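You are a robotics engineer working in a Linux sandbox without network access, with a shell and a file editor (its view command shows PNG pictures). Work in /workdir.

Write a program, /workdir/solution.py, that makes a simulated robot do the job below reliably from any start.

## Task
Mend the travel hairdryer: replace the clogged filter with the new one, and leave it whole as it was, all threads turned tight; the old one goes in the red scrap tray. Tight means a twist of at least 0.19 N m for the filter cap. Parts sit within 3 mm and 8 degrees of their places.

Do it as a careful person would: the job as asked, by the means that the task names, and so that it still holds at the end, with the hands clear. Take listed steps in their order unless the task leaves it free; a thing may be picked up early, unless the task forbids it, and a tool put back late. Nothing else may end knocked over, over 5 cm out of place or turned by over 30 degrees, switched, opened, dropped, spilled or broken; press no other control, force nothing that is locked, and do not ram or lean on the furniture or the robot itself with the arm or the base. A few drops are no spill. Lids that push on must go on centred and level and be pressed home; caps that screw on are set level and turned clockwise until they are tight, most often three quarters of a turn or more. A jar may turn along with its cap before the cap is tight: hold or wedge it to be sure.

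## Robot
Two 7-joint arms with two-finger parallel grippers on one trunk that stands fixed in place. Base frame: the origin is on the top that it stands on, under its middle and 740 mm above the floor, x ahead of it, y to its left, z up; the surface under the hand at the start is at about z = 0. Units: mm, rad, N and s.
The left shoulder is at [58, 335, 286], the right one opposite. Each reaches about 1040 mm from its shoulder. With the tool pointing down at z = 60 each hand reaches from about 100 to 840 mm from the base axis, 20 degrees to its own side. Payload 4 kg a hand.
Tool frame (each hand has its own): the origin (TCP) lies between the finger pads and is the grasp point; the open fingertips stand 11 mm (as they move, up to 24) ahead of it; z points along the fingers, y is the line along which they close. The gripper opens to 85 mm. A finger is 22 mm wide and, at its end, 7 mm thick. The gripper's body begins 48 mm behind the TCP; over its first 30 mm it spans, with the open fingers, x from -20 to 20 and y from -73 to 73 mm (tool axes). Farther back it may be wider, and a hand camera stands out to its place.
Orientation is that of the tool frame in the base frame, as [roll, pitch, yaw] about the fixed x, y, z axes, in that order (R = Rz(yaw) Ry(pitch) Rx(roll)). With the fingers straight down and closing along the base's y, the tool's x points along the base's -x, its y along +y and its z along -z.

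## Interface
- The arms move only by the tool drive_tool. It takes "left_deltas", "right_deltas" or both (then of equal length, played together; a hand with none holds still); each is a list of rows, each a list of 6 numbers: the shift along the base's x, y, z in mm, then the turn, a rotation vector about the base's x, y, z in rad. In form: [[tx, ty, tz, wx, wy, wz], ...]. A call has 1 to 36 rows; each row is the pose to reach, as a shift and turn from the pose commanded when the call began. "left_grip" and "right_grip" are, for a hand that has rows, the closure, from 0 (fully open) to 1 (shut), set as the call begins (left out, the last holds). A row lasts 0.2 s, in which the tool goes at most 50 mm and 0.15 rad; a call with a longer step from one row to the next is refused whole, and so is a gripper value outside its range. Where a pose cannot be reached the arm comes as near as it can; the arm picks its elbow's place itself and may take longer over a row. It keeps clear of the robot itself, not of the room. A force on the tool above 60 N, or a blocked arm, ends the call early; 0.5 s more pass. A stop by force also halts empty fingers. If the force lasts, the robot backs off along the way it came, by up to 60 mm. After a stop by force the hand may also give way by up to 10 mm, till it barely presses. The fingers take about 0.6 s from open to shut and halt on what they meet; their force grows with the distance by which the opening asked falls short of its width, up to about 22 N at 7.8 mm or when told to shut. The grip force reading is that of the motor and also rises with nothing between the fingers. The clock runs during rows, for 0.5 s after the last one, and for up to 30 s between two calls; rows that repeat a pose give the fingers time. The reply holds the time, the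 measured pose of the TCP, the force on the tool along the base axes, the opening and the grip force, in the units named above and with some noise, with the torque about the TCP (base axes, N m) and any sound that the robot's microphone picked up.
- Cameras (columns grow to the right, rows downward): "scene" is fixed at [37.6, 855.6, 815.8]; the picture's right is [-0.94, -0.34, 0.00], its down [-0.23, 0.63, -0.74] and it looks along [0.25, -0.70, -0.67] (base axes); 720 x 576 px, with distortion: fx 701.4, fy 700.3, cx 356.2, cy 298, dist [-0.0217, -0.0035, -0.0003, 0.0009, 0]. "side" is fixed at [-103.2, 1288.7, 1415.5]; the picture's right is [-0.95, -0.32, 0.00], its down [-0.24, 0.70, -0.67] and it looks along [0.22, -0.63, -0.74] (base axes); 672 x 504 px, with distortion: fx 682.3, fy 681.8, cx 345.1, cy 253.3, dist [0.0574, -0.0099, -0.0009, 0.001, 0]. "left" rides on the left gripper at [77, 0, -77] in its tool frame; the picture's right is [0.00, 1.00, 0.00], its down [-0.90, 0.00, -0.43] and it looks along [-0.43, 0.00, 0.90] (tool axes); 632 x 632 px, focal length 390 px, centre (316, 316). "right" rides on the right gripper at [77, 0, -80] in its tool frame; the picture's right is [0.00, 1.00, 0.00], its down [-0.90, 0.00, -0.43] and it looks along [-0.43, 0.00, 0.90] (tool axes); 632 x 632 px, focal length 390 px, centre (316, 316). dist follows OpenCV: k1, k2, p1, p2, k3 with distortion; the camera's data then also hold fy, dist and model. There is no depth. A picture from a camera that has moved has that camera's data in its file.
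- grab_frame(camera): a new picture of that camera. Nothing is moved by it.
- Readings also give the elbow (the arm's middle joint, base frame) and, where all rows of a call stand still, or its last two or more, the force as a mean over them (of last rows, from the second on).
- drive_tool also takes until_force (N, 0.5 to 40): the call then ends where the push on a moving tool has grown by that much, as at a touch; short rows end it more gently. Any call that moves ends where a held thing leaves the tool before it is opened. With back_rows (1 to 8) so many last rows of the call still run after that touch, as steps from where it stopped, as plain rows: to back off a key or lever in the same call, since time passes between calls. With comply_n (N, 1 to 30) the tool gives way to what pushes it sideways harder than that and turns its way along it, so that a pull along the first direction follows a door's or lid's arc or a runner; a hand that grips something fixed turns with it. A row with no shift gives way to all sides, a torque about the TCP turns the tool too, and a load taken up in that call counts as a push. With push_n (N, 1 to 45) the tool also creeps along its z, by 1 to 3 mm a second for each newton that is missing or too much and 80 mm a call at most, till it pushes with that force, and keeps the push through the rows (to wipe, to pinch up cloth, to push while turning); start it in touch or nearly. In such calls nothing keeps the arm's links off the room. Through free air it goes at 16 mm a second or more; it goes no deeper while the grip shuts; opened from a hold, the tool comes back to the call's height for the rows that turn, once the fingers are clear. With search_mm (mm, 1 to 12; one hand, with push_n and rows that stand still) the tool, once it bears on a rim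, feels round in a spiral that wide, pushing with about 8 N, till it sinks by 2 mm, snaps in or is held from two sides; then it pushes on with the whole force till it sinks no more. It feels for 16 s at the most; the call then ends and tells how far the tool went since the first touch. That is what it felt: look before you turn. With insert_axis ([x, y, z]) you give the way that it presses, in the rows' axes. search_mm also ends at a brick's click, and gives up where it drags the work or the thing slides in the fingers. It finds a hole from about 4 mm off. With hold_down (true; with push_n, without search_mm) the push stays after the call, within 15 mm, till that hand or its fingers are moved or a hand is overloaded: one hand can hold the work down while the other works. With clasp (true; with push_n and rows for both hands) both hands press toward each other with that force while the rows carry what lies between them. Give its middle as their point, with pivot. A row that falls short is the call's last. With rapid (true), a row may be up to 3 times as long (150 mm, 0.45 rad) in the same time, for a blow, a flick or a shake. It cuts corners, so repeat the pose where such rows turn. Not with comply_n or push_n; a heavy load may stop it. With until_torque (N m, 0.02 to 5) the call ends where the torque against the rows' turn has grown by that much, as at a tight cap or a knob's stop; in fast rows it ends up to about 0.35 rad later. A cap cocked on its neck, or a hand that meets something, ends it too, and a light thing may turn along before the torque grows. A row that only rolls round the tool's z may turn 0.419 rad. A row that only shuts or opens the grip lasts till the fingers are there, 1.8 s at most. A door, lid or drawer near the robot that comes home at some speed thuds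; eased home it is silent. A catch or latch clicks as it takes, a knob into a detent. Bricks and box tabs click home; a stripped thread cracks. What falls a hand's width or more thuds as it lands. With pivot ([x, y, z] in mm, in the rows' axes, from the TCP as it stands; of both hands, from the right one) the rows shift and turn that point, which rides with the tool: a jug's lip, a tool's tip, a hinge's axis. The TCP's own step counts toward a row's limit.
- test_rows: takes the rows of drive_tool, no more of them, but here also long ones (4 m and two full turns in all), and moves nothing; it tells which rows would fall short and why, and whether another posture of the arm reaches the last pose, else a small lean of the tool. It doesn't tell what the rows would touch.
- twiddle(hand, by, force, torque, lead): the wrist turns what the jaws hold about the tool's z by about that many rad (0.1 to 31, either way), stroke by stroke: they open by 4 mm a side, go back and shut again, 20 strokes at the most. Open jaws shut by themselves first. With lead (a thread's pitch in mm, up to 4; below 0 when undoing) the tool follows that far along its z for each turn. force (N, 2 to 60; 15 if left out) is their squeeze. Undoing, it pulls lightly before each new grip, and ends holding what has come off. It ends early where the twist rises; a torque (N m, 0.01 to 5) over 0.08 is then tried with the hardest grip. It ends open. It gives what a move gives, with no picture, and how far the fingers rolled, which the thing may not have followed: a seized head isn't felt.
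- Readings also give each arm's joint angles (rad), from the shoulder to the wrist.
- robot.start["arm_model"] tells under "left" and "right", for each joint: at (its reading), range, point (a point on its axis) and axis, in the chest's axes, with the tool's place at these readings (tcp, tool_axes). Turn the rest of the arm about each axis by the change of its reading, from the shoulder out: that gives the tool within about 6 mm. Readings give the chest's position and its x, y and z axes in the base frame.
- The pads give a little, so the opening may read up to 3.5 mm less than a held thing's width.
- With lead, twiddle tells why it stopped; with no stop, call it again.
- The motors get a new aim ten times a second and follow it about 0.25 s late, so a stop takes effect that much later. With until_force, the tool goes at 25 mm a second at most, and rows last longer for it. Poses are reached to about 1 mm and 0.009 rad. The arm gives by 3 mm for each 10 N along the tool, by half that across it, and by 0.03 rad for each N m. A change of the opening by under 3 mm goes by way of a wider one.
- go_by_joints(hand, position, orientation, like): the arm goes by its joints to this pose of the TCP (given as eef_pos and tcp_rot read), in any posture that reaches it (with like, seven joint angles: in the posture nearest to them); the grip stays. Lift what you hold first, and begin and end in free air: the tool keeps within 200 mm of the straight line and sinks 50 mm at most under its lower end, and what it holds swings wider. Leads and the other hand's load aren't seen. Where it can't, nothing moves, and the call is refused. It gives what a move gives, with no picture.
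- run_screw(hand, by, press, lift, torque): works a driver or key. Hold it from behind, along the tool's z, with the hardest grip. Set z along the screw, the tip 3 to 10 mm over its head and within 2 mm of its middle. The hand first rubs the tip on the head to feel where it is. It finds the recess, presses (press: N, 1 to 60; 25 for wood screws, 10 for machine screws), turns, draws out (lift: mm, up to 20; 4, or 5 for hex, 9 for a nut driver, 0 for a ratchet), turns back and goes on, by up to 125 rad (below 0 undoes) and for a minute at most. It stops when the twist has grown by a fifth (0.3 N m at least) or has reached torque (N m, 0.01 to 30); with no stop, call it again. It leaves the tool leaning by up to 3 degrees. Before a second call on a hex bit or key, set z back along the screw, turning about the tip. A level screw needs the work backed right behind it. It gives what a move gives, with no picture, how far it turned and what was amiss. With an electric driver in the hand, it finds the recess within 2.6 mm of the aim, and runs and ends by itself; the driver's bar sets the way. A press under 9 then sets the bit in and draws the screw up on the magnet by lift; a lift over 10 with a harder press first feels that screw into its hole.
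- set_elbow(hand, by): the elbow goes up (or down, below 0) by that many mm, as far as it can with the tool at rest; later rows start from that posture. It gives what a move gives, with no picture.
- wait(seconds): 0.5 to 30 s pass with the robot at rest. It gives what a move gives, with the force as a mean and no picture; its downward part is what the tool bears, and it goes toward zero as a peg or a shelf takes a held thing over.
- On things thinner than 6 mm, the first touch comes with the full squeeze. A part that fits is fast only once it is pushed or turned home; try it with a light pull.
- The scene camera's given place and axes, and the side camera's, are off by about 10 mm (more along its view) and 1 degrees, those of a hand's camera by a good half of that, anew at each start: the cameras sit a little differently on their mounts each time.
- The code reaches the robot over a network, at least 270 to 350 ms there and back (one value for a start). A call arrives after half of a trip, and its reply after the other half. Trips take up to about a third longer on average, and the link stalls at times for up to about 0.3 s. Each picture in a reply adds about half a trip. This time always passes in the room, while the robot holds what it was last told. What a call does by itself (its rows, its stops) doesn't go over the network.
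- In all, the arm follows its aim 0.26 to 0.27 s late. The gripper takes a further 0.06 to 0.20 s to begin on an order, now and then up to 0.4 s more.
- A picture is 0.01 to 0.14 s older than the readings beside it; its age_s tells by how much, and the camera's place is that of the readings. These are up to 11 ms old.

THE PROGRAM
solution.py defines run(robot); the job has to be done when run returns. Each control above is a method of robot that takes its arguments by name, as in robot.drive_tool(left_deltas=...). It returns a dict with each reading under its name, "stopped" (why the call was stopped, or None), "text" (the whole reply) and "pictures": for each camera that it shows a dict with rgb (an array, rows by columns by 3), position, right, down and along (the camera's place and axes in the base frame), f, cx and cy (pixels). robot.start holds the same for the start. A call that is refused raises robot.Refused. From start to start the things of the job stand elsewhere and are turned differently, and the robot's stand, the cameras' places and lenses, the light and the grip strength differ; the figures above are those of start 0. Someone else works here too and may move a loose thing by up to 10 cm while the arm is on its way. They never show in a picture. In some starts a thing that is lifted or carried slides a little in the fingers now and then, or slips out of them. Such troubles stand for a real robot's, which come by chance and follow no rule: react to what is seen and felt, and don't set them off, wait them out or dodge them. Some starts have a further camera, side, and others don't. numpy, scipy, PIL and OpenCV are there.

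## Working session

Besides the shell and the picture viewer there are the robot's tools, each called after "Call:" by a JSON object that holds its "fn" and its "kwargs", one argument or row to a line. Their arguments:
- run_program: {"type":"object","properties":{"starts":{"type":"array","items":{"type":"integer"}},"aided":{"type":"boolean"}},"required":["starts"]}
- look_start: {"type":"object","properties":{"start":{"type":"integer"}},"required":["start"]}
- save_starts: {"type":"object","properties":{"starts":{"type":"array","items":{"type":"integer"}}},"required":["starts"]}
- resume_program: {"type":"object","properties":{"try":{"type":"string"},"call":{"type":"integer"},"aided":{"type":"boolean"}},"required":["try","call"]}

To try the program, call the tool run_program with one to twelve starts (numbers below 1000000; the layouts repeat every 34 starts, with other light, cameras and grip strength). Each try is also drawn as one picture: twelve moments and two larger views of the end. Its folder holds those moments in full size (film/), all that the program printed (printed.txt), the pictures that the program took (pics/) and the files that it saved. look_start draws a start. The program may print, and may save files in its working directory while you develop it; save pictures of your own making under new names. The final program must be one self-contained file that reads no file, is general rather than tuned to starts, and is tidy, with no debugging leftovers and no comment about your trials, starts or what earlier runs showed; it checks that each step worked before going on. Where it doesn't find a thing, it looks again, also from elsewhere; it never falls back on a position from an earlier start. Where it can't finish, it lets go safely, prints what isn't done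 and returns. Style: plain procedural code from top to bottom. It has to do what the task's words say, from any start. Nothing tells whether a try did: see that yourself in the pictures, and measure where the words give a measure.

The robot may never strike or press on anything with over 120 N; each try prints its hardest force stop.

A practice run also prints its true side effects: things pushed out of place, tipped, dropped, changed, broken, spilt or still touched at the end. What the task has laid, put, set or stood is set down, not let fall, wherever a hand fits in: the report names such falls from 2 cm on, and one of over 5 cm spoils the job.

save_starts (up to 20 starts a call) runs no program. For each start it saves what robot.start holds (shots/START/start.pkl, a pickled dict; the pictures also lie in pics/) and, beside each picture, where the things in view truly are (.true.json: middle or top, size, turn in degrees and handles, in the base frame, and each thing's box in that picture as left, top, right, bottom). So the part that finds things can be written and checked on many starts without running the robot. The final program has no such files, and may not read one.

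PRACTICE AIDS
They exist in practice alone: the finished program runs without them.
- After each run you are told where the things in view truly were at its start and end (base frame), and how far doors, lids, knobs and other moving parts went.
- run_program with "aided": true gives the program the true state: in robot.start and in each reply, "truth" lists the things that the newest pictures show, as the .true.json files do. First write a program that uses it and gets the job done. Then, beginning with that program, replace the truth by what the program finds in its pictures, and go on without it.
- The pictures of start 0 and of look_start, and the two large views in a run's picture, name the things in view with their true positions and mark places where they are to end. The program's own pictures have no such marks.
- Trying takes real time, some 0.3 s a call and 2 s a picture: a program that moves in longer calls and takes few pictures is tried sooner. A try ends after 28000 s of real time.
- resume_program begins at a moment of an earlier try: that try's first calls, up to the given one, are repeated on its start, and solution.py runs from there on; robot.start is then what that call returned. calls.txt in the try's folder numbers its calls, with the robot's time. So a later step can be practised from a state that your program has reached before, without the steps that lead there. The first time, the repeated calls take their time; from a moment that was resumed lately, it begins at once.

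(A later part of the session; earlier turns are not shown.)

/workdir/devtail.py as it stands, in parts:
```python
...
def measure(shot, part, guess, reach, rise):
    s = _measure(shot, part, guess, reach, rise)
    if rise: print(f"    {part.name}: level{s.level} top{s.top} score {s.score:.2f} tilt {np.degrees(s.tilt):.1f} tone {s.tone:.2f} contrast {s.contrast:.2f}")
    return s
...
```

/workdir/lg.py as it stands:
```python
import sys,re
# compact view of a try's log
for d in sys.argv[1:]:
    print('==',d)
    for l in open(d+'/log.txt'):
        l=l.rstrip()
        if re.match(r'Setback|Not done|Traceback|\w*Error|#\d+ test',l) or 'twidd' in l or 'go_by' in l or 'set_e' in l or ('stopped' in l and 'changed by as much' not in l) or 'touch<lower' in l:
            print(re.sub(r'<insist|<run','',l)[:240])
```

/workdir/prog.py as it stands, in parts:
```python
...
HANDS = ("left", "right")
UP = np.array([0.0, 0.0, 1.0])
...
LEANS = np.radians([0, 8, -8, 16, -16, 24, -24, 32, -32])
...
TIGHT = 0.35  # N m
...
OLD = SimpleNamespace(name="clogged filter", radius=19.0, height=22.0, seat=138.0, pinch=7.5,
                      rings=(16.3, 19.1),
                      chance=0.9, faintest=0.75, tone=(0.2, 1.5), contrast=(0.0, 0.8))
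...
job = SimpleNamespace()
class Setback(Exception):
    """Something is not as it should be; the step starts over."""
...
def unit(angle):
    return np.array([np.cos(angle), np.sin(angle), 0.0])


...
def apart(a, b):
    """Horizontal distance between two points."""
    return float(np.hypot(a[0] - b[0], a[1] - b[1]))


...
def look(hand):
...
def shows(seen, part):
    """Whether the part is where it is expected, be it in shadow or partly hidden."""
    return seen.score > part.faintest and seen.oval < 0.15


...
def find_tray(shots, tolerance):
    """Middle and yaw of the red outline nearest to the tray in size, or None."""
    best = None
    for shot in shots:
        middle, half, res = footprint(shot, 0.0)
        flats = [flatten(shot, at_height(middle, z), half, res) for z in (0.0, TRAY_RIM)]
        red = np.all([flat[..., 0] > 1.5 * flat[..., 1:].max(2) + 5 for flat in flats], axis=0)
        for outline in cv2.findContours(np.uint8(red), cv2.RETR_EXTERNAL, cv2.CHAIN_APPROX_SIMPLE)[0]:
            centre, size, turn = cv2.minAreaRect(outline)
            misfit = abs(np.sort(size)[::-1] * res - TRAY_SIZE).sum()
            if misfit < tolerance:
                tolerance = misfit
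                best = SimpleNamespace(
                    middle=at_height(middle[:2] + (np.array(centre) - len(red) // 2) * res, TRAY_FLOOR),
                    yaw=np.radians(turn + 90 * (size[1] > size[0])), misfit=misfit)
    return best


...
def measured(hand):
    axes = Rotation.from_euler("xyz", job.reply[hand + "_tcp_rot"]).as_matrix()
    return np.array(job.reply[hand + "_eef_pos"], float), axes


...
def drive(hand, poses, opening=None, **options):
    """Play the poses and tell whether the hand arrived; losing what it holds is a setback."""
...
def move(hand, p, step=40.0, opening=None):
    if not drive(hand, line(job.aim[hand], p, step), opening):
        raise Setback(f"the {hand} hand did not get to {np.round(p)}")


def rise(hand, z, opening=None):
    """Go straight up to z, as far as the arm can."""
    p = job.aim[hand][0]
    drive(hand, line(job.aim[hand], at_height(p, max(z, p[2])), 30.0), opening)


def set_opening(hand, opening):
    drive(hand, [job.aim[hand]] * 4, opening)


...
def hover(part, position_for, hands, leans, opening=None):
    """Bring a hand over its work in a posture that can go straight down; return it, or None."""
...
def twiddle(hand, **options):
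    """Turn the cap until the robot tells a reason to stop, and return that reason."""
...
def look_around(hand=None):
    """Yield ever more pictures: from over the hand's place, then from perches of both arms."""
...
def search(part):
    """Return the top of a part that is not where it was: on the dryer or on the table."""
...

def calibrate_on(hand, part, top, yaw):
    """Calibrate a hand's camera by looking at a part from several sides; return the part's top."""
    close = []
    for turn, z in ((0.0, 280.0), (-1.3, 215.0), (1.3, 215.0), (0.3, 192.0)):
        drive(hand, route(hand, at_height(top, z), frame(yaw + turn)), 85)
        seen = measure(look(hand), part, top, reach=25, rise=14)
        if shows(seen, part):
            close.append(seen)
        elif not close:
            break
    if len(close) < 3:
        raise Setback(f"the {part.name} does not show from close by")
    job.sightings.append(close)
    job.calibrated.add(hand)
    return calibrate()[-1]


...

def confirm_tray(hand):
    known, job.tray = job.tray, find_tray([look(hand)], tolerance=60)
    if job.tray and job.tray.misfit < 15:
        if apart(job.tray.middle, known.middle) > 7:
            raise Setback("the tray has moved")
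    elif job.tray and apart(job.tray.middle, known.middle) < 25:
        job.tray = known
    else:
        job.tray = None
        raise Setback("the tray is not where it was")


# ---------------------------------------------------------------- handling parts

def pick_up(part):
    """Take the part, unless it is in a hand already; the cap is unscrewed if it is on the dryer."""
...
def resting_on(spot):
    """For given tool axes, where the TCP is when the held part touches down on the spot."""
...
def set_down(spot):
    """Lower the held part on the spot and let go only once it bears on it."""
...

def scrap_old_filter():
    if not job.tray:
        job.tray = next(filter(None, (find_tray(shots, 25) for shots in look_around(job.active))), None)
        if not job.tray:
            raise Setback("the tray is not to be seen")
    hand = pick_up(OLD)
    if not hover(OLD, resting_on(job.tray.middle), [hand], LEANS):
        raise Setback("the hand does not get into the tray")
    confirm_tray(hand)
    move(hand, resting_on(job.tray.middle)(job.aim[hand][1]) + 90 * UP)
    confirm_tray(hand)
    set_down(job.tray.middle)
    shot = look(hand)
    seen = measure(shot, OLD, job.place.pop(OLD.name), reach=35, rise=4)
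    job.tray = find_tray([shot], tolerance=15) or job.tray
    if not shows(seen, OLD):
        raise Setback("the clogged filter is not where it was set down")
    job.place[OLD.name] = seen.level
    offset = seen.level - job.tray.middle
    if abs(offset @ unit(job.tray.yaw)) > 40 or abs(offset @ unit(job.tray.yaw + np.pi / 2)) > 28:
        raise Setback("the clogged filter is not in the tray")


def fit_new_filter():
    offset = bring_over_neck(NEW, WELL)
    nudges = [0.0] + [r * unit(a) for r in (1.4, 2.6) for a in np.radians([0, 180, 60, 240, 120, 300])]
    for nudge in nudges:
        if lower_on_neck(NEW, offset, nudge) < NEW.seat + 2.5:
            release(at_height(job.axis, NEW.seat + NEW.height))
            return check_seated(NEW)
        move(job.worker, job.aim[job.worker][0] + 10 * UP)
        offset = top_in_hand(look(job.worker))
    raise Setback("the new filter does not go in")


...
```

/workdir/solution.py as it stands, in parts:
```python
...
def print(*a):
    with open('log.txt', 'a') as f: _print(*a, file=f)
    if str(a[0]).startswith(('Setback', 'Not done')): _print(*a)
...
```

View /workdir/my/t5.png

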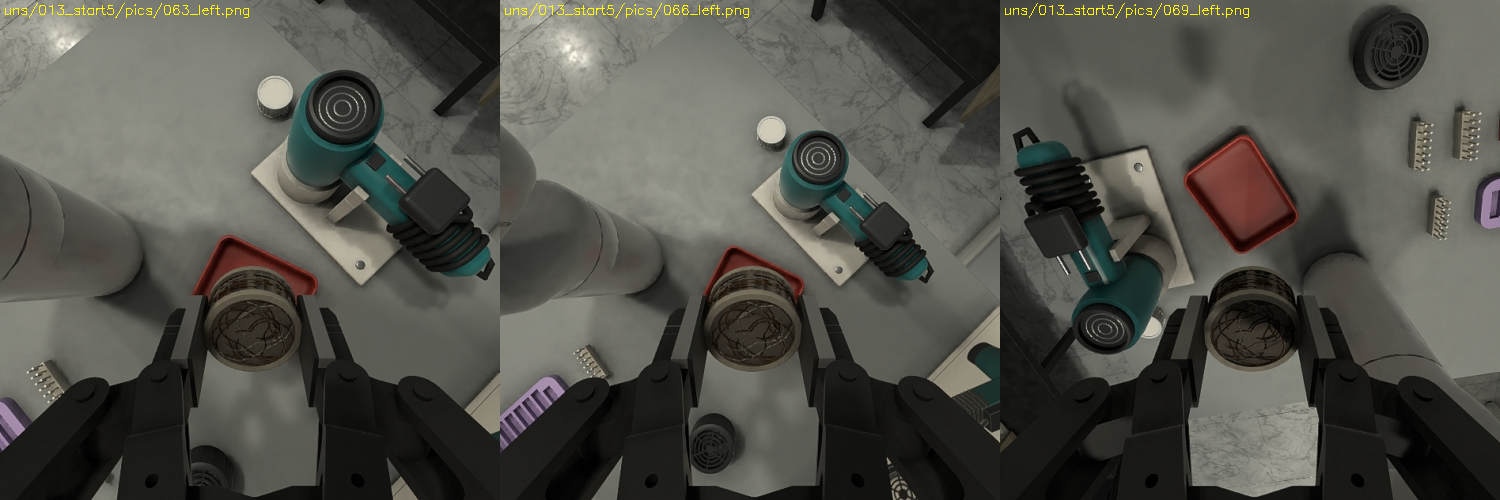

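```bash
cd /workdir && python3 - <<'EOF'
s=open('prog.py').read()
def rep(a,b,n=1):
    global s
    assert s.count(a)==n,(a,s.count(a))
    s=s.replace(a,b)
a=s.index('def confirm_tray'); b=s.index('# ---------------------------------------------------------------- handling parts')
s=s[:a].rstrip()+'\n\n\n'+s[b:]
rep('''def calibrate_on(''','''def search_tray():
    for shots in look_around(job.active):
        tray = find_tray(shots, tolerance=25)
        if tray:
            return tray
    raise Setback("the tray is not to be seen")


def calibrate_on(''')
a=s.index('def scrap_old_filter'); b=s.index('def fit_new_filter')
s=s[:a]+'''def scrap_old_filter():
    tray = job.tray = job.tray or search_tray()
    hand = pick_up(OLD)
    if not hover(OLD, resting_on(tray.middle), [hand], LEANS):
        raise Setback("the hand does not get into the tray")
    move(hand, resting_on(tray.middle)(job.aim[hand][1]) + 110 * UP)
    # The held filter may hide the tray; unless it shows, the tray is looked for afterwards.
    job.tray = find_tray([look(hand)], tolerance=15)
    if job.tray and apart(job.tray.middle, tray.middle) > 7:
        raise Setback("the tray has moved")
    job.tray = None
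    set_down(tray.middle)
    shot = look(hand)
    seen = measure(shot, OLD, job.place.pop(OLD.name), reach=35, rise=4)
    job.place[OLD.name] = seen.level if shows(seen, OLD) else search(OLD)
    tray = job.tray = find_tray([shot], tolerance=15) or search_tray()
    offset = job.place[OLD.name] - tray.middle
    if abs(offset @ unit(tray.yaw)) > 45 or abs(offset @ unit(tray.yaw + np.pi / 2)) > 35:
        raise Setback("the clogged filter is not in the tray")


'''+s[b:]
rep('''    # The held filter may hide the tray; unless it shows, the tray is looked for afterwards.
    job.tray = find_tray([look(hand)], tolerance=15)
    if job.tray and apart(job.tray.middle, tray.middle) > 7:
        raise Setback("the tray has moved")
    job.tray = None
''','''    # The held filter may hide the tray, so its place counts as unknown until it is seen afterwards.
    job.tray, in_view = None, find_tray([look(hand)], tolerance=15)
    if in_view and apart(in_view.middle, tray.middle) > 10:
        raise Setback("the tray has moved")
''')
rep("yaw=np.radians(turn + 90 * (size[1] > size[0])), misfit=misfit)","yaw=np.radians(turn + 90 * (size[1] > size[0])))")
open('prog.py','w').write(s)
EOF
cat prog.py devtail.py > solution.py && python3 -c "import solution"
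```

```text
(no output)
```

Call:
{"fn": "run_program", "kwargs": {
  "starts": [5,16,18,19,20,21,22,23,24,25,26,27]
}}

```text
start 5: the program ran to its end; ended at 315 s after 119 calls; force stops 0; side effects: none; picture: runs/014_start5/film.png
truly, at the start (base frame, mm): new filter middle [64.0, 586.0, 11.0], turned -123.0 degrees; filter cap middle [153.0, 553.0, 151.0], turned 0.0 degrees; clogged filter middle [153.0, 553.0, 149.0], turned 0.0 degrees; scrap tray top [204.0, 422.0, 4.0], turned -159.0 degrees; hairbrush leaflet middle [531.0, -17.0, 133.0], turned -90.0 degrees; travel dryer middle [218.0, 553.0, 77.0], turned 0.0 degrees; long pin row middle [215.0, 8.0, 14.0], turned -86.0 degrees; short pin row middle [215.0, 53.0, 14.0], turned -90.0 degrees; long pin row middle [215.0, 98.0, 14.0], turned -94.0 degrees; brush grip middle [213.0, -85.0, 9.0], turned -85.0 degrees; short pin row middle [215.0, 143.0, 14.0], turned -86.0 degrees
truly, at the end (base frame, mm): new filter middle [153.0, 553.0, 149.0], turned -174.0 degrees; filter cap middle [154.0, 553.0, 151.0], turned 90.0 degrees; clogged filter middle [202.0, 428.0, 15.0], turned 67.0 degrees; scrap tray top [204.0, 422.0, 4.0], turned -159.0 degrees; travel dryer middle [219.0, 553.0, 77.0], turned 1.0 degrees; red scrap tray middle [204.0, 422.0, 13.0], turned -159.0 degrees; peg block middle [207.0, -192.0, 10.0], turned -90.0 degrees; long pin row middle [215.0, 233.0, 14.0], turned -94.0 degrees; dryer leaflet middle [531.0, 433.0, 133.0], turned -90.0 degrees; long pin row middle [132.0, 213.0, 14.0], turned -94.0 degrees

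start 16: the program ran to its end; ended at 299 s after 112 calls; force stops 0; side effects: none; picture: runs/014_start16/film.png
truly, at the start (base frame, mm): new filter middle [285.0, 189.0, 11.0], turned 176.0 degrees; filter cap middle [203.0, 303.0, 151.0], turned 0.0 degrees; clogged filter middle [203.0, 303.0, 149.0], turned 0.0 degrees; scrap tray top [129.0, 184.0, 4.0], turned -55.0 degrees; dryer leaflet middle [562.0, 180.0, 133.0], turned -91.0 degrees; long pin row middle [265.0, -17.0, 14.0], turned -94.0 degrees; long pin row middle [265.0, -62.0, 14.0], turned -90.0 degrees; travel dryer middle [268.0, 303.0, 77.0], turned 0.0 degrees; short pin row middle [265.0, -107.0, 14.0], turned -86.0 degrees; long pin row middle [182.0, -37.0, 14.0], turned -94.0 degrees; long pin row middle [265.0, -152.0, 14.0], turned -94.0 degrees; short pin row middle [265.0, -197.0, 14.0], turned -90.0 degrees; red scrap tray middle [129.0, 184.0, 13.0], turned -55.0 degrees; brush body middle [182.0, -197.0, 7.0], turned -90.0 degrees; long pin row middle [265.0, -242.0, 14.0], turned -86.0 degrees; hairbrush leaflet middle [581.0, -267.0, 133.0], turned -90.0 degrees
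truly, at the end (base frame, mm): new filter middle [205.0, 303.0, 149.0], turned -177.0 degrees; filter cap middle [204.0, 303.0, 151.0], turned -1.0 degrees; clogged filter middle [129.0, 185.0, 15.0], turned -20.0 degrees; scrap tray top [129.0, 184.0, 4.0], turned -55.0 degrees; travel dryer middle [269.0, 303.0, 77.0], turned 0.0 degrees; red scrap tray middle [129.0, 184.0, 13.0], turned -55.0 degrees; dryer leaflet middle [562.0, 180.0, 133.0], turned -91.0 degrees; long pin row middle [265.0, -17.0, 14.0], turned -94.0 degrees; long pin row middle [182.0, -37.0, 14.0], turned -94.0 degrees

start 18: the program ran to its end; ended at 309 s after 114 calls; force stops 0; side effects: none; picture: runs/014_start18/film.png
truly, at the start (base frame, mm): new filter middle [349.0, 202.0, 11.0], turned -151.0 degrees; filter cap middle [203.0, 303.0, 151.0], turned 0.0 degrees; clogged filter middle [203.0, 303.0, 149.0], turned 0.0 degrees; scrap tray top [217.0, 187.0, 4.0], turned 180.0 degrees; dryer leaflet middle [582.0, 171.0, 133.0], turned -90.0 degrees; travel dryer middle [268.0, 303.0, 77.0], turned 0.0 degrees; long pin row middle [265.0, -17.0, 14.0], turned -94.0 degrees; long pin row middle [265.0, -62.0, 14.0], turned -90.0 degrees; short pin row middle [265.0, -107.0, 14.0], turned -86.0 degrees; red scrap tray middle [217.0, 187.0, 13.0], turned 180.0 degrees
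truly, at the end (base frame, mm): new filter middle [204.0, 304.0, 149.0], turned -155.0 degrees; filter cap middle [204.0, 304.0, 151.0], turned -4.0 degrees; clogged filter middle [218.0, 187.0, 15.0], turned -105.0 degrees; scrap tray top [217.0, 187.0, 4.0], turned 180.0 degrees; travel dryer middle [269.0, 303.0, 77.0], turned -1.0 degrees; red scrap tray middle [217.0, 187.0, 13.0], turned 180.0 degrees; long pin row middle [265.0, -17.0, 14.0], turned -94.0 degrees; long pin row middle [182.0, -37.0, 14.0], turned -94.0 degrees; dryer leaflet middle [582.0, 171.0, 133.0], turned -90.0 degrees

start 19: the program ran to its end; ended at 322 s after 114 calls; force stops 0; side effects: none; picture: runs/014_start19/film.png
truly, at the start (base frame, mm): new filter middle [348.0, 477.0, 11.0], turned 77.0 degrees; filter cap middle [153.0, 553.0, 151.0], turned 0.0 degrees; clogged filter middle [153.0, 553.0, 149.0], turned 0.0 degrees; scrap tray top [205.0, 365.0, 4.0], turned -73.0 degrees; travel dryer middle [218.0, 553.0, 77.0], turned 0.0 degrees; hairbrush leaflet middle [531.0, -17.0, 133.0], turned -90.0 degrees; short pin row middle [215.0, 53.0, 14.0], turned -90.0 degrees; long pin row middle [215.0, 98.0, 14.0], turned -94.0 degrees; long pin row middle [215.0, 8.0, 14.0], turned -86.0 degrees; short pin row middle [215.0, 143.0, 14.0], turned -86.0 degrees; long pin row middle [215.0, 188.0, 14.0], turned -90.0 degrees
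truly, at the end (base frame, mm): new filter middle [154.0, 551.0, 149.0], turned 77.0 degrees; filter cap middle [154.0, 552.0, 151.0], turned -143.0 degrees; clogged filter middle [208.0, 364.0, 15.0], turned -44.0 degrees; scrap tray top [205.0, 365.0, 4.0], turned -73.0 degrees; travel dryer middle [219.0, 553.0, 77.0], turned 1.0 degrees; red scrap tray middle [205.0, 365.0, 13.0], turned -73.0 degrees; dryer leaflet middle [510.0, 440.0, 133.0], turned -92.0 degrees; peg block middle [207.0, -192.0, 10.0], turned -90.0 degrees; long pin row middle [215.0, 233.0, 14.0], turned -94.0 degrees; long pin row middle [132.0, 213.0, 14.0], turned -94.0 degrees

start 20: the program ran to its end; ended at 344 s after 127 calls; force stops 0; side effects: none; picture: runs/014_start20/film.png
truly, at the start (base frame, mm): new filter middle [210.0, 178.0, 11.0], turned -99.0 degrees; filter cap middle [253.0, 303.0, 151.0], turned 0.0 degrees; clogged filter middle [253.0, 303.0, 149.0], turned 0.0 degrees; scrap tray top [359.0, 189.0, 4.0], turned -35.0 degrees; travel dryer middle [318.0, 303.0, 77.0], turned 0.0 degrees; long pin row middle [315.0, -17.0, 14.0], turned -94.0 degrees; dryer leaflet middle [601.0, 191.0, 133.0], turned -90.0 degrees; red scrap tray middle [359.0, 189.0, 13.0], turned -35.0 degrees; long pin row middle [315.0, -62.0, 14.0], turned -90.0 degrees; long pin row middle [232.0, -37.0, 14.0], turned -94.0 degrees
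truly, at the end (base frame, mm): new filter middle [255.0, 303.0, 149.0], turned -143.0 degrees; filter cap middle [254.0, 303.0, 151.0], turned 19.0 degrees; clogged filter middle [362.0, 187.0, 15.0], turned -42.0 degrees; scrap tray top [359.0, 189.0, 4.0], turned -35.0 degrees; travel dryer middle [319.0, 303.0, 77.0], turned 0.0 degrees; red scrap tray middle [359.0, 189.0, 13.0], turned -35.0 degrees; dryer leaflet middle [601.0, 191.0, 133.0], turned -90.0 degrees; long pin row middle [315.0, -17.0, 14.0], turned -94.0 degrees; long pin row middle [232.0, -37.0, 14.0], turned -94.0 degrees

start 21: the program ran to its end; ended at 417 s after 174 calls; force stops 0; side effects: none; picture: runs/014_start21/film.png
truly, at the start (base frame, mm): new filter middle [337.0, 218.0, 11.0], turned -110.0 degrees; filter cap middle [203.0, 303.0, 151.0], turned 0.0 degrees; clogged filter middle [203.0, 303.0, 149.0], turned 0.0 degrees; scrap tray top [175.0, 127.0, 4.0], turned -57.0 degrees; dryer leaflet middle [573.0, 177.0, 133.0], turned -93.0 degrees; long pin row middle [265.0, -17.0, 14.0], turned -94.0 degrees; long pin row middle [265.0, -62.0, 14.0], turned -90.0 degrees; travel dryer middle [268.0, 303.0, 77.0], turned 0.0 degrees; short pin row middle [265.0, -107.0, 14.0], turned -86.0 degrees; long pin row middle [182.0, -37.0, 14.0], turned -94.0 degrees; red scrap tray middle [175.0, 127.0, 13.0], turned -57.0 degrees; long pin row middle [265.0, -152.0, 14.0], turned -94.0 degrees; short pin row middle [265.0, -197.0, 14.0], turned -90.0 degrees; brush body middle [182.0, -197.0, 7.0], turned -90.0 degrees; hairbrush leaflet middle [581.0, -267.0, 133.0], turned -90.0 degrees
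truly, at the end (base frame, mm): new filter middle [203.0, 303.0, 149.0], turned -10.0 degrees; filter cap middle [204.0, 302.0, 151.0], turned -127.0 degrees; clogged filter middle [175.0, 126.0, 15.0], turned -10.0 degrees; scrap tray top [175.0, 127.0, 4.0], turned -57.0 degrees; travel dryer middle [269.0, 303.0, 77.0], turned 1.0 degrees; red scrap tray middle [175.0, 127.0, 13.0], turned -57.0 degrees; long pin row middle [265.0, -17.0, 14.0], turned -94.0 degrees; dryer leaflet middle [573.0, 177.0, 133.0], turned -93.0 degrees; long pin row middle [182.0, -37.0, 14.0], turned -94.0 degrees
Setback: the cap is not where it was
Setback: the cap has to be taken again from straight above

start 22: the program ran to its end; ended at 339 s after 121 calls; force stops 0; side effects: none; picture: runs/014_start22/film.png
truly, at the start (base frame, mm): new filter middle [199.0, 65.0, 11.0], turned 36.0 degrees; filter cap middle [203.0, 303.0, 151.0], turned 0.0 degrees; clogged filter middle [203.0, 303.0, 149.0], turned 0.0 degrees; scrap tray top [196.0, 178.0, 4.0], turned -14.0 degrees; dryer leaflet middle [581.0, 183.0, 133.0], turned -90.0 degrees; travel dryer middle [268.0, 303.0, 77.0], turned 0.0 degrees; long pin row middle [265.0, -17.0, 14.0], turned -94.0 degrees; long pin row middle [265.0, -62.0, 14.0], turned -90.0 degrees; short pin row middle [265.0, -107.0, 14.0], turned -86.0 degrees; red scrap tray middle [196.0, 178.0, 13.0], turned -14.0 degrees; long pin row middle [182.0, -37.0, 14.0], turned -94.0 degrees; long pin row middle [265.0, -152.0, 14.0], turned -94.0 degrees
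truly, at the end (base frame, mm): new filter middle [203.0, 304.0, 149.0], turned 9.0 degrees; filter cap middle [203.0, 304.0, 151.0], turned 52.0 degrees; clogged filter middle [197.0, 180.0, 15.0], turned 11.0 degrees; scrap tray top [196.0, 178.0, 4.0], turned -14.0 degrees; travel dryer middle [268.0, 303.0, 77.0], turned 0.0 degrees; red scrap tray middle [196.0, 178.0, 13.0], turned -14.0 degrees; long pin row middle [265.0, -17.0, 14.0], turned -94.0 degrees; dryer leaflet middle [581.0, 183.0, 133.0], turned -90.0 degrees

start 23: the program ran to its end; ended at 366 s after 149 calls; force stops 0; side effects: none; picture: runs/014_start23/film.png
truly, at the start (base frame, mm): new filter middle [202.0, 625.0, 11.0], turned -72.0 degrees; filter cap middle [153.0, 553.0, 151.0], turned 0.0 degrees; clogged filter middle [153.0, 553.0, 149.0], turned 0.0 degrees; scrap tray top [181.0, 353.0, 4.0], turned 91.0 degrees; hairbrush leaflet middle [531.0, -17.0, 133.0], turned -90.0 degrees; short pin row middle [215.0, 53.0, 14.0], turned -90.0 degrees; long pin row middle [215.0, 8.0, 14.0], turned -86.0 degrees; long pin row middle [215.0, 98.0, 14.0], turned -94.0 degrees; short pin row middle [215.0, 143.0, 14.0], turned -86.0 degrees; travel dryer middle [218.0, 553.0, 77.0], turned 0.0 degrees; brush grip middle [213.0, -85.0, 9.0], turned -85.0 degrees; long pin row middle [215.0, 188.0, 14.0], turned -90.0 degrees; long pin row middle [215.0, 233.0, 14.0], turned -94.0 degrees; brush body middle [132.0, 53.0, 7.0], turned -90.0 degrees; peg block middle [207.0, -192.0, 10.0], turned -90.0 degrees
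truly, at the end (base frame, mm): new filter middle [154.0, 553.0, 149.0], turned -102.0 degrees; filter cap middle [153.0, 553.0, 151.0], turned -112.0 degrees; clogged filter middle [185.0, 355.0, 15.0], turned -45.0 degrees; scrap tray top [181.0, 353.0, 4.0], turned 91.0 degrees; travel dryer middle [218.0, 553.0, 77.0], turned 0.0 degrees; red scrap tray middle [181.0, 353.0, 13.0], turned 91.0 degrees; dryer leaflet middle [486.0, 423.0, 133.0], turned -92.0 degrees; peg block middle [207.0, -192.0, 10.0], turned -90.0 degrees; long pin row middle [215.0, 233.0, 14.0], turned -94.0 degrees; long pin row middle [132.0, 213.0, 14.0], turned -94.0 degrees
Setback: the new filter has to be taken again from straight above
Setback: the left hand did not get to [304. 432.  66.]
Setback: the left hand did not get to [154. 553. 193.]

start 24: the program ran to its end; ended at 319 s after 126 calls; force stops 0; side effects: none; picture: runs/014_start24/film.png
truly, at the start (base frame, mm): new filter middle [381.0, 192.0, 11.0], turned -102.0 degrees; filter cap middle [203.0, 303.0, 151.0], turned 0.0 degrees; clogged filter middle [203.0, 303.0, 149.0], turned 0.0 degrees; scrap tray top [193.0, 179.0, 4.0], turned -59.0 degrees; dryer leaflet middle [558.0, 184.0, 133.0], turned -94.0 degrees; long pin row middle [265.0, -17.0, 14.0], turned -94.0 degrees; travel dryer middle [268.0, 303.0, 77.0], turned 0.0 degrees; long pin row middle [265.0, -62.0, 14.0], turned -90.0 degrees; short pin row middle [265.0, -107.0, 14.0], turned -86.0 degrees; long pin row middle [182.0, -37.0, 14.0], turned -94.0 degrees; red scrap tray middle [193.0, 179.0, 13.0], turned -59.0 degrees; long pin row middle [265.0, -152.0, 14.0], turned -94.0 degrees; short pin row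 middle [265.0, -197.0, 14.0], turned -90.0 degrees
truly, at the end (base frame, mm): new filter middle [205.0, 302.0, 149.0], turned -133.0 degrees; filter cap middle [204.0, 303.0, 151.0], turned -2.0 degrees; clogged filter middle [195.0, 179.0, 15.0], turned -12.0 degrees; scrap tray top [193.0, 179.0, 4.0], turned -59.0 degrees; travel dryer middle [269.0, 304.0, 77.0], turned 1.0 degrees; red scrap tray middle [193.0, 179.0, 13.0], turned -59.0 degrees; dryer leaflet middle [558.0, 184.0, 133.0], turned -94.0 degrees; long pin row middle [265.0, -17.0, 14.0], turned -94.0 degrees; long pin row middle [182.0, -37.0, 14.0], turned -94.0 degrees

start 25: the program ran to its end; ended at 315 s after 118 calls; force stops 0; side effects: none; picture: runs/014_start25/film.png
truly, at the start (base frame, mm): new filter middle [366.0, 216.0, 11.0], turned -4.0 degrees; filter cap middle [203.0, 303.0, 151.0], turned 0.0 degrees; clogged filter middle [203.0, 303.0, 149.0], turned 0.0 degrees; scrap tray top [121.0, 186.0, 4.0], turned -90.0 degrees; long pin row middle [265.0, -17.0, 14.0], turned -94.0 degrees; long pin row middle [265.0, -62.0, 14.0], turned -90.0 degrees; dryer leaflet middle [535.0, 178.0, 133.0], turned -88.0 degrees; short pin row middle [265.0, -107.0, 14.0], turned -86.0 degrees; long pin row middle [265.0, -152.0, 14.0], turned -94.0 degrees; long pin row middle [182.0, -37.0, 14.0], turned -94.0 degrees; short pin row middle [265.0, -197.0, 14.0], turned -90.0 degrees; travel dryer middle [268.0, 303.0, 77.0], turned 0.0 degrees; brush body middle [182.0, -197.0, 7.0], turned -90.0 degrees; long pin row middle [265.0, -242.0, 14.0], turned -86.0 degrees; hairbrush leaflet middle [581.0, -267.0, 133.0], turned -90.0 degrees; red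 scrap tray middle [121.0, 186.0, 13.0], turned -90.0 degrees
truly, at the end (base frame, mm): new filter middle [203.0, 303.0, 149.0], turned 81.0 degrees; filter cap middle [203.0, 303.0, 151.0], turned -128.0 degrees; clogged filter middle [123.0, 186.0, 15.0], turned -33.0 degrees; scrap tray top [122.0, 186.0, 4.0], turned -90.0 degrees; travel dryer middle [269.0, 303.0, 77.0], turned 0.0 degrees; red scrap tray middle [122.0, 186.0, 13.0], turned -90.0 degrees; dryer leaflet middle [535.0, 178.0, 133.0], turned -88.0 degrees; long pin row middle [265.0, -17.0, 14.0], turned -94.0 degrees; long pin row middle [182.0, -37.0, 14.0], turned -94.0 degrees

start 26: the program ran to its end; ended at 353 s after 139 calls; force stops 0; side effects: none; picture: runs/014_start26/film.png
truly, at the start (base frame, mm): new filter middle [153.0, 629.0, 11.0], turned 77.0 degrees; filter cap middle [153.0, 553.0, 151.0], turned 0.0 degrees; clogged filter middle [153.0, 553.0, 149.0], turned 0.0 degrees; scrap tray top [189.0, 419.0, 4.0], turned -71.0 degrees; hairbrush leaflet middle [531.0, -17.0, 133.0], turned -90.0 degrees; long pin row middle [215.0, 8.0, 14.0], turned -86.0 degrees; short pin row middle [215.0, 53.0, 14.0], turned -90.0 degrees; long pin row middle [215.0, 98.0, 14.0], turned -94.0 degrees; brush grip middle [213.0, -85.0, 9.0], turned -85.0 degrees; travel dryer middle [218.0, 553.0, 77.0], turned 0.0 degrees; short pin row middle [215.0, 143.0, 14.0], turned -86.0 degrees; long pin row middle [215.0, 188.0, 14.0], turned -90.0 degrees; brush body middle [132.0, 53.0, 7.0], turned -90.0 degrees; peg block middle [207.0, -192.0, 10.0], turned -90.0 degrees; long pin row middle [215.0, 233.0, 14.0], turned -94.0 degrees; long pin row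 middle [132.0, 213.0, 14.0], turned -94.0 degrees
truly, at the end (base frame, mm): new filter middle [152.0, 554.0, 149.0], turned 43.0 degrees; filter cap middle [152.0, 553.0, 151.0], turned 1.0 degrees; clogged filter middle [193.0, 420.0, 15.0], turned -47.0 degrees; scrap tray top [189.0, 419.0, 4.0], turned -71.0 degrees; travel dryer middle [217.0, 553.0, 77.0], turned 0.0 degrees; red scrap tray middle [189.0, 419.0, 13.0], turned -71.0 degrees; dryer leaflet middle [462.0, 430.0, 133.0], turned -87.0 degrees; peg block middle [207.0, -192.0, 10.0], turned -90.0 degrees; long pin row middle [215.0, 233.0, 14.0], turned -94.0 degrees; long pin row middle [132.0, 213.0, 14.0], turned -94.0 degrees
Setback: the new filter has to be taken again from straight above

start 27: the program ran to its end; ended at 396 s after 131 calls; force stops 0; side effects: none; picture: runs/014_start27/film.png
truly, at the start (base frame, mm): new filter middle [350.0, 178.0, 11.0], turned -22.0 degrees; filter cap middle [253.0, 303.0, 151.0], turned 0.0 degrees; clogged filter middle [253.0, 303.0, 149.0], turned 0.0 degrees; scrap tray top [240.0, 153.0, 4.0], turned -99.0 degrees; long pin row middle [315.0, -17.0, 14.0], turned -94.0 degrees; long pin row middle [315.0, -62.0, 14.0], turned -90.0 degrees; travel dryer middle [318.0, 303.0, 77.0], turned 0.0 degrees; dryer leaflet middle [601.0, 184.0, 133.0], turned -89.0 degrees; long pin row middle [232.0, -37.0, 14.0], turned -94.0 degrees; short pin row middle [315.0, -107.0, 14.0], turned -86.0 degrees; red scrap tray middle [240.0, 153.0, 13.0], turned -99.0 degrees; long pin row middle [315.0, -152.0, 14.0], turned -94.0 degrees; short pin row middle [315.0, -197.0, 14.0], turned -90.0 degrees; brush body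 middle [232.0, -197.0, 7.0], turned -90.0 degrees; long pin row middle [315.0, -242.0, 14.0], turned -86.0 degrees
truly, at the end (base frame, mm): new filter middle [252.0, 302.0, 149.0], turned 3.0 degrees; filter cap middle [252.0, 302.0, 151.0], turned 27.0 degrees; clogged filter middle [240.0, 154.0, 15.0], turned -77.0 degrees; scrap tray top [240.0, 153.0, 4.0], turned -99.0 degrees; travel dryer middle [317.0, 304.0, 77.0], turned 2.0 degrees; red scrap tray middle [240.0, 153.0, 13.0], turned -99.0 degrees; dryer leaflet middle [601.0, 184.0, 133.0], turned -89.0 degrees; long pin row middle [315.0, -17.0, 14.0], turned -94.0 degrees; long pin row middle [232.0, -37.0, 14.0], turned -94.0 degrees
```

```bash
cd /workdir && grep -n -B7 -A5 "Setback: the left" runs/014_start23/log.txt | cut -c1-260; python3 lg.py runs/014_start27 runs/013_start8 | cut -c1-260; grep -n -A8 "Setback: the cap is not" runs/014_start21/log.txt | head -3; grep -n "hover" runs/014_start21/log.txt | cut -c1-150
```

```text
129-#111 look left look<check_seated<fit_new_filter
130-    new filter: level[154.7 554.3 164. ] top[153.9 552.5 160.3] score 1.82 tilt 0.1 tone 1.84 contrast 0.96
131-Done: fit the new filter
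132-#113 252s drive hover<pick_up<bring_over_neck l p[301.3, 429.0, 218.8] r[0.0, 0.4] w75.5 q[-0.1, 0.0, 0.3, 2.2, -0.0, 1.0, 0.0]  
133-#114 look left look<confirm<pick_up
134-    cap: level[303.7 432.2  31.5] top[303.3 432.1  29.9] score 1.02 tilt 1.0 tone 0.35 contrast 0.72
135-#115 254s drive pick_up<bring_over_neck<screw_cap_on l p[298.9, 428.1, 65.8] r[0.01, 0.4] w75.5 q[-0.2, 0.4, 0.2, 2.4, -0.3, 0.3, 0.3]  
136:Setback: the left hand did not get to [304. 432.  66.]
137-#116 256s drive set_opening<insist<run l p[299.0, 428.0, 66.0] r[0.0, 0.4] w84.9 q[-0.2, 0.4, 0.2, 2.4, -0.3, 0.3, 0.3]  
138-#117 258s drive rise<insist<run l p[303.5, 434.5, 220.1] r[0.0, 0.4] w84.9 q[-0.1, 0.0, 0.3, 2.2, -0.0, 1.0, 0.0]  
139-#119 260s drive hover<pick_up<bring_over_neck l p[303.8, 431.4, 220.6] r[-0.0, 0.4] w75.7 q[-0.1, -0.0, 0.3, 2.2, -0.0, 1.0, 0.0]  
140-#120 look left look<confirm<pick_up
141-    cap: level[303.6 432.2  31.5] top[303.5 432.2  31. ] score 1.00 tilt 0.5 tone 0.36 contrast 0.68
--
149-#127 272s drive pick_up<bring_over_neck<screw_cap_on l p[303.4, 433.0, 53.0] r[-0.0, 0.4] w56.4 q[-0.3, 0.4, 0.2, 2.4, -0.3, 0.3, 0.3]  
150-#128 274s drive rise<pick_up<bring_over_neck l p[305.5, 435.5, 221.9] r[-0.0, 0.4] w56.4 q[-0.1, 0.0, 0.3, 2.2, -0.0, 1.0, 0.0]  
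151-#129 276s drive travel<bring_over_neck<screw_cap_on l p[150.1, 535.1, 258.9] r[-0.0, 1.18] w56.4 q[-0.4, -0.2, 0.6, 2.2, 0.1, 1.1, -0.2]  
152-#130 look left look<bring_over_neck<screw_cap_on
153-    cap: level[148.5 530.  258.9] top[150.2 534.  263.4] score 1.52 tilt 0.0 tone 0.15 contrast 1.00
154-    new filter: level[153.8 552.1 160. ] top[153.9 552.2 160.5] score 1.39 tilt 1.3 tone 1.44 contrast 0.82
155-#131 278s drive bring_over_neck<screw_cap_on<insist l p[154.1, 547.4, 190.2] r[-0.0, 1.18] w56.4 q[-0.4, -0.0, 0.7, 2.3, 0.0, 0.8, -0.0]  
156:Setback: the left hand did not get to [154. 553. 193.]
157-#132 280s drive rise<insist<run l p[154.5, 549.4, 222.4] r[-0.0, 1.17] w56.4 q[-0.4, -0.1, 0.7, 2.2, 0.1, 1.0, -0.1]  
158-#133 281s drive travel<bring_over_neck<screw_cap_on l p[148.4, 541.6, 262.9] r[0.0, 1.18] w56.4 q[-0.4, -0.2, 0.7, 2.2, 0.1, 1.2, -0.2]  
159-#134 look left look<bring_over_neck<screw_cap_on
160-    cap: level[146.8 536.2 262.9] top[148.5 540.  267.2] score 1.53 tilt 0.3 tone 0.16 contrast 1.00
161-    new filter: level[153.9 552.  160. ] top[153.9 551.8 159.6] score 1.29 tilt 2.7 tone 1.60 contrast 0.91
== runs/014_start27
#26 124s twidd twiddle<pick_up<take_cap_off r p[253.8, 301.3, 171.6] r[-0.0, -2.04] w56.4 q[1.1, 1.0, -0.6, 0.7, 0.5, 1.5, 2.8] it has come off its thread and is still held ['fingers rolled: -12.409', 'strokes: 6']
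#29 test (row 14: joint 6, 7 at its end (1 is at the shoulder); short by 3.0 mm and 1.99 rad; another posture of the ar
#30 test (row 13: joint 6, 7 at its end (1 is at the shoulder); short by 1.0 mm and 2.094 rad; another posture of the a
#31 test (row 15: the arm would meet the other arm; short by 7.0 mm and 5.114 rad; another posture of the arm reaches t
#32 test (row 28: the arm would meet the other arm; short by 5.0 mm and 5.794 rad; another posture of the arm reaches t
#33 test (row 15: the arm would meet the other arm; short by 9.0 mm and 5.463 rad; another posture of the arm reaches t
#34 test (row 14: the arm would meet the other arm; short by 9.0 mm and 5.236 rad; another posture of the arm reaches t
#44 153s go_by unwind<travel<pick_up r p[112.9, -14.3, 400.3] r[-0.0, 1.4] w56.3 q[1.3, 0.0, -0.2, 1.5, 0.0, 1.6, -0.0]
#94 226s drive touch<lower_on_neck<fit_new_filter r p[252.6, 303.4, 167.3] r[-0.0, 1.28] w38.6 q[1.3, 1.0, 0.0, 0.7, -0.0, 1.4, 0.0] stopped in row 10 (right hand): the force on the tool changed by as much as was asked; the
#124 270s drive touch<lower_on_neck<screw_cap_on r p[253.4, 304.1, 172.0] r[0.0, 1.28] w56.4 q[1.3, 1.0, 0.0, 0.7, -0.0, 1.5, 0.0] stopped in row 6 (right hand): the force on the tool changed by as much as was asked; the
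#125 334s twidd twiddle<screw_cap_on r p[250.4, 304.0, 175.1] r[0.0, -1.69] w70.8 q[1.4, 1.0, 0.4, 0.7, -0.3, 1.5, -2.8]  ['fingers rolled: 15.533', 'strokes: 6']
#126 389s twidd twiddle<screw_cap_on r p[251.4, 304.2, 171.8] r[-0.0, -0.7] w69.9 q[1.3, 1.0, 0.2, 0.7, -0.2, 1.5, -1.9] the twist at the wrist rose to the torque asked for ['fingers rolled: 8.744', 'strokes: 5']
== runs/013_start8
#29 128s twidd twiddle<pick_up<take_cap_off r p[203.9, 302.0, 171.5] r[-0.0, 1.98] w56.6 q[1.2, 1.0, -0.3, 0.8, 0.2, 1.4, 0.5] it has come off its thread and is still held ['fingers rolled: -10.647', 'strokes: 5']
Setback: the new filter is not where it was
#99 248s drive touch<lower_on_neck<fit_new_filter r p[205.1, 304.1, 171.2] r[0.0, 0.75] w37.6 q[1.3, 0.9, -0.1, 0.8, 0.0, 1.4, -0.6] stopped in row 10 (right hand): the force on the tool changed by as much as was asked; the
#121 286s drive touch<lower_on_neck<screw_cap_on r p[203.1, 303.0, 171.5] r[-0.0, 0.74] w56.6 q[1.3, 0.9, -0.1, 0.8, 0.1, 1.4, -0.6] stopped in row 9 (right hand): the force on the tool changed by as much as was asked; the
#122 349s twidd twiddle<screw_cap_on r p[202.2, 303.8, 173.8] r[0.0, -1.53] w70.2 q[1.5, 0.9, 0.4, 0.8, -0.3, 1.4, -2.7]  ['fingers rolled: 14.835', 'strokes: 6']
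#123 414s twidd twiddle<screw_cap_on r p[201.4, 305.7, 172.7] r[-0.0, 1.53] w69.4 q[1.3, 1.0, -0.3, 0.8, 0.2, 1.4, 0.1] the twist at the wrist rose to the torque asked for ['fingers rolled: 9.442', 'strokes: 6']
117:Setback: the cap is not where it was
118-#97 224s drive set_opening<insist<run r p[30.8, 193.9, 66.8] r[0.0, 0.31] w85.3 q[1.6, 0.8, 0.0, 1.5, -0.0, 0.8, -1.3]  
119-#98 226s drive rise<insist<run r p[31.8, 193.7, 220.9] r[0.0, 0.31] w85.3 q[1.6, 0.6, 0.0, 1.4, -0.0, 1.2, -1.3]  
44:#35 129s drive hover<set_aside<take_cap_off r p[32.0, 193.6, 220.4] r[0.0, 0.31] w56.8 q[1.7, 0.6, 0.1, 1.3, -0.0, 1.2, -1.3]  
65:#54 160s drive hover<scrap_old_filter<insist r p[175.0, 126.3, 219.9] r[-0.0, 0.54] w38.4 q[1.3, 0.5, -0.0, 1.6, 0.0, 1.1, -0.8]  
76:#64 179s drive hover<pick_up<bring_over_neck r p[337.9, 216.9, 218.9] r[-0.0, -1.0] w56.0 q[1.2, 0.8, 0.4, 0.9, -0.3, 1.4, -2.0]  
111:#93 219s drive hover<pick_up<bring_over_neck r p[32.6, 193.2, 220.4] r[0.0, 0.31] w75.5 q[1.7, 0.6, 0.1, 1.4, -0.0, 1.2, -1.3]  
128:#107 244s drive travel<use<hover r p[321.0, -330.0, 399.6] r[0.0, -0.0] w85.3 q[0.4, -0.1, 0.4, 1.7, 0.1, 1.6, -0.1]  
129:#109 250s drive hover<pick_up<bring_over_neck l p[87.9, 235.2, 219.7] r[0.56, -1.52] w74.9 q[0.9, 0.1, -0.5, 2.3, 0.1, 1.3, -0.0]  
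143:#118 267s drive travel<use<hover l p[60.2, 590.6, 399.7] r[-0.0, 1.57] w85.3 q[0.1, -0.5, 1.0, 1.7, 0.4, 1.7, -0.7]  
146:#122 275s drive hover<pick_up<pick_up r p[93.9, 237.5, 219.5] r[0.42, -0.84] w75.4 q[1.3, 0.5, -0.1, 1.5, -0.4, 0.9, -1.9]  
162:#137 296s drive hover<set_aside<bring_over_neck r p[37.6, 187.8, 219.9] r[0.42, -0.73] w56.8 q[1.3, 0.4, -0.1, 1.7, -0.4, 0.8, -1.9]  
173:#148 316s drive hover<pick_up<bring_over_neck r p[32.5, 191.7, 220.1] r[-0.0, 0.32] w74.8 q[1.5, 0.6, -0.2, 1.4, 0.1, 1.2, -1.4]  
```

```bash
cd /workdir && sed -n '/^#26 /,/^#46 /p' runs/014_start27/log.txt | cut -c1-330; sed -n '/^#107 /,/^#124 /p' runs/014_start21/log.txt | cut -c1-260
```

```text
#26 124s twidd twiddle<pick_up<take_cap_off r p[253.8, 301.3, 171.6] r[-0.0, -2.04] w56.4 q[1.1, 1.0, -0.6, 0.7, 0.5, 1.5, 2.8] it has come off its thread and is still held ['fingers rolled: -12.409', 'strokes: 6']
#27 126s drive pick_up<take_cap_off<insist r p[252.7, 301.4, 195.6] r[-0.0, -2.04] w56.4 q[1.1, 1.0, -0.6, 0.6, 0.5, 1.6, 2.8]  
#28 127s drive rise<pick_up<take_cap_off r p[254.1, 300.6, 219.2] r[-0.0, -2.04] w56.4 q[1.1, 1.0, -0.6, 0.6, 0.5, 1.6, 2.8]  
#29 test (row 14: joint 6, 7 at its end (1 is at the shoulder); short by 3.0 mm and 1.99 rad; another posture of the ar
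#30 test (row 13: joint 6, 7 at its end (1 is at the shoulder); short by 1.0 mm and 2.094 rad; another posture of the a
#31 test (row 15: the arm would meet the other arm; short by 7.0 mm and 5.114 rad; another posture of the arm reaches t
#32 test (row 28: the arm would meet the other arm; short by 5.0 mm and 5.794 rad; another posture of the arm reaches t
#33 test (row 15: the arm would meet the other arm; short by 9.0 mm and 5.463 rad; another posture of the arm reaches t
#34 test (row 14: the arm would meet the other arm; short by 9.0 mm and 5.236 rad; another posture of the arm reaches t
#36 133s drive hover<set_aside<take_cap_off r p[112.0, 202.9, 220.4] r[0.0, 3.05] w56.1 q[1.2, 0.6, -0.4, 1.3, 0.3, 1.3, 1.4]  
#37 135s drive set_down<set_aside<take_cap_off r p[108.8, 199.4, 63.0] r[0.0, 3.05] w56.1 q[1.3, 0.8, -0.3, 1.5, 0.3, 0.9, 1.3]  
#38 140s drive touch<set_down<set_aside r p[111.7, 203.2, 27.8] r[0.0, 3.05] w56.1 q[1.3, 0.9, -0.3, 1.5, 0.3, 0.8, 1.3] stopped in row 21 (right hand): the force on the tool changed by as much as was asked; the 
#39 142s drive set_opening<release<set_down r p[111.6, 203.2, 27.8] r[0.0, 3.05] w71.2 q[1.3, 0.9, -0.3, 1.5, 0.3, 0.8, 1.3]  
#40 143s drive release<set_down<set_aside r p[110.8, 201.6, 66.8] r[0.0, 3.05] w71.2 q[1.3, 0.8, -0.3, 1.5, 0.3, 0.9, 1.3]  
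#41 145s drive rise<release<set_down r p[112.2, 203.0, 219.8] r[0.0, 3.05] w71.2 q[1.2, 0.6, -0.4, 1.3, 0.3, 1.3, 1.4]  
Done: take the cap off
#42 147s drive travel<pick_up<scrap_old_filter r p[150.8, 209.4, 218.8] r[0.0, 2.59] w56.3 q[1.2, 0.7, -0.3, 1.2, 0.2, 1.3, 1.0]  ['right hand out of reach, approached as far as the arm can: row 5 (row 5: the arm would meet the other arm; short by 10.0 mm and 0.105 rad)']
#43 149s drive rise<unwind<travel r p[150.6, 209.0, 299.6] r[-0.0, 2.59] w56.3 q[1.3, 0.6, -0.3, 1.1, 0.2, 1.5, 1.1]  
#44 153s go_by unwind<travel<pick_up r p[112.9, -14.3, 400.3] r[-0.0, 1.4] w56.3 q[1.3, 0.0, -0.2, 1.5, 0.0, 1.6, -0.0]  
#45 156s drive travel<pick_up<scrap_old_filter r p[252.0, 302.8, 218.5] r[0.01, 1.28] w56.3 q[1.3, 1.0, 0.0, 0.6, -0.0, 1.6, 0.0]  
#46 look right look<confirm<pick_up
#107 244s drive travel<use<hover r p[321.0, -330.0, 399.6] r[0.0, -0.0] w85.3 q[0.4, -0.1, 0.4, 1.7, 0.1, 1.6, -0.1]  
#109 250s drive hover<pick_up<bring_over_neck l p[87.9, 235.2, 219.7] r[0.56, -1.52] w74.9 q[0.9, 0.1, -0.5, 2.3, 0.1, 1.3, -0.0]  
#110 252s drive calibrate_on<pick_up<bring_over_neck l p[87.4, 242.3, 279.5] r[-0.01, -1.25] w85.3 q[0.8, -0.6, -0.2, 2.3, -0.1, 1.4, 0.3]  
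#111 look left look<calibrate_on<pick_up
    cap: level[ 89.2 241.7  31.5] top[ 89.2 241.5  32.3] score 0.68 tilt 3.0 tone 0.45 contrast 0.94
#112 256s drive calibrate_on<pick_up<bring_over_neck l p[87.3, 242.0, 246.9] r[-0.0, -1.92] w85.3 q[1.5, -0.5, 0.1, 2.4, 0.1, 1.3, 0.5]  ["left hand out of reach, approached as far as the arm can: row 7 (row 7: the arm would meet the robot's body; short by 5.0
#113 look left look<calibrate_on<pick_up
    cap: level[ 88.2 241.4  31.5] top[ 88.2 241.4  31.4] score 0.67 tilt 2.4 tone 0.25 contrast 0.86
#114 258s drive calibrate_on<pick_up<bring_over_neck l p[88.1, 242.4, 242.8] r[0.0, -1.65] w85.3 q[1.4, -0.5, 0.1, 2.4, 0.0, 1.2, 0.3]  ["left hand out of reach, approached as far as the arm can: row 3 (row 3: the arm would meet the robot's body; short by 2.0 
#115 look left look<calibrate_on<pick_up
    cap: level[ 88.6 241.5  31.5] top[ 88.6 240.9  33.8] score 0.74 tilt 1.8 tone 0.30 contrast 1.07
#116 260s drive calibrate_on<pick_up<bring_over_neck l p[88.1, 242.3, 242.8] r[0.0, -1.66] w85.3 q[1.4, -0.5, 0.1, 2.4, 0.0, 1.2, 0.3]  ["left hand out of reach, approached as far as the arm can: row 1 (row 1: the arm would meet the robot's body; short by 8.0 
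#117 look left look<calibrate_on<pick_up
    cap: level[ 88.7 241.5  31.5] top[ 88.6 241.   33.7] score 0.74 tilt 1.6 tone 0.30 contrast 1.06
    calib [[202.2, 303.0, 166.5], [336.9, 217.5, 22.0], [88.6, 242.0, 31.5]] {'left': array([ 3.1,  3.2,  4.7, -0. , -0.1,  0.3]), 'right': array([ 1.8, -1.7, -6. , -0.2, -0.3, -0.2])}
#118 267s drive travel<use<hover l p[60.2, 590.6, 399.7] r[-0.0, 1.57] w85.3 q[0.1, -0.5, 1.0, 1.7, 0.4, 1.7, -0.7]  
#119 270s set_e raise_elbow<travel<use l p[60.1, 590.8, 399.7] r[-0.0, 1.57] w85.3 q[-0.7, -0.2, 0.7, 1.7, 0.1, 1.6, -0.2]  ['left hand out of reach, approached as far as the arm can: row 1']
#120 test (row 18: the arm would meet the other arm; short by 39.0 mm and 0.0 rad; another posture of the arm reaches th
#122 275s drive hover<pick_up<pick_up r p[93.9, 237.5, 219.5] r[0.42, -0.84] w75.4 q[1.3, 0.5, -0.1, 1.5, -0.4, 0.9, -1.9]  
#123 look right look<confirm<pick_up
    cap: level[ 89.  242.   31.5] top[ 88.3 242.8  29.2] score 0.82 tilt 5.3 tone 0.29 contrast 1.00
#124 278s drive pick_up<pick_up<bring_over_neck r p[93.6, 237.6, 65.6] r[0.42, -0.84] w75.4 q[1.2, 0.8, -0.2, 1.7, -0.5, 0.5, -1.7]  
```

```bash
cd /workdir && cat prog.py > solution.py; cat >> solution.py <<'EOF'


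def run(robot):
    job.robot, job.reply, job.held = robot, robot.start, None
    job.aim = {h: measured(h) for h in HANDS}
    h = "right" if job.reply["right_gripper_width"] < 70 else "left"
    def show(tag):
        r = job.reply
        print(tag, r["t"], r[h+"_eef_pos"], r[h+"_tcp_rot"], r[h+"_wrist_force"], r[h+"_moment"], r[h+"_gripper_width"], r["stopped"], [l for l in r["text"].split("\n") if not l.startswith(('left_', 'right_', 'chest', 't:', 'truth', 'stopped'))])
    show("start")
    drive(h, [job.aim[h]] * 3, push_n=8, search_mm=3)
    show("search")
    drive(h, [job.aim[h]] * 3)
    show("rest")
    for i in range(3):
        job.reply = robot.twiddle(hand=h, force=25, by=18, lead=3, torque=TIGHT); show("tw")
        if job.reply["stopped"]: break
    job.aim[h] = measured(h)
    set_opening(h, 85); rise(h, 250)
EOF
```

```text
(no output)
```

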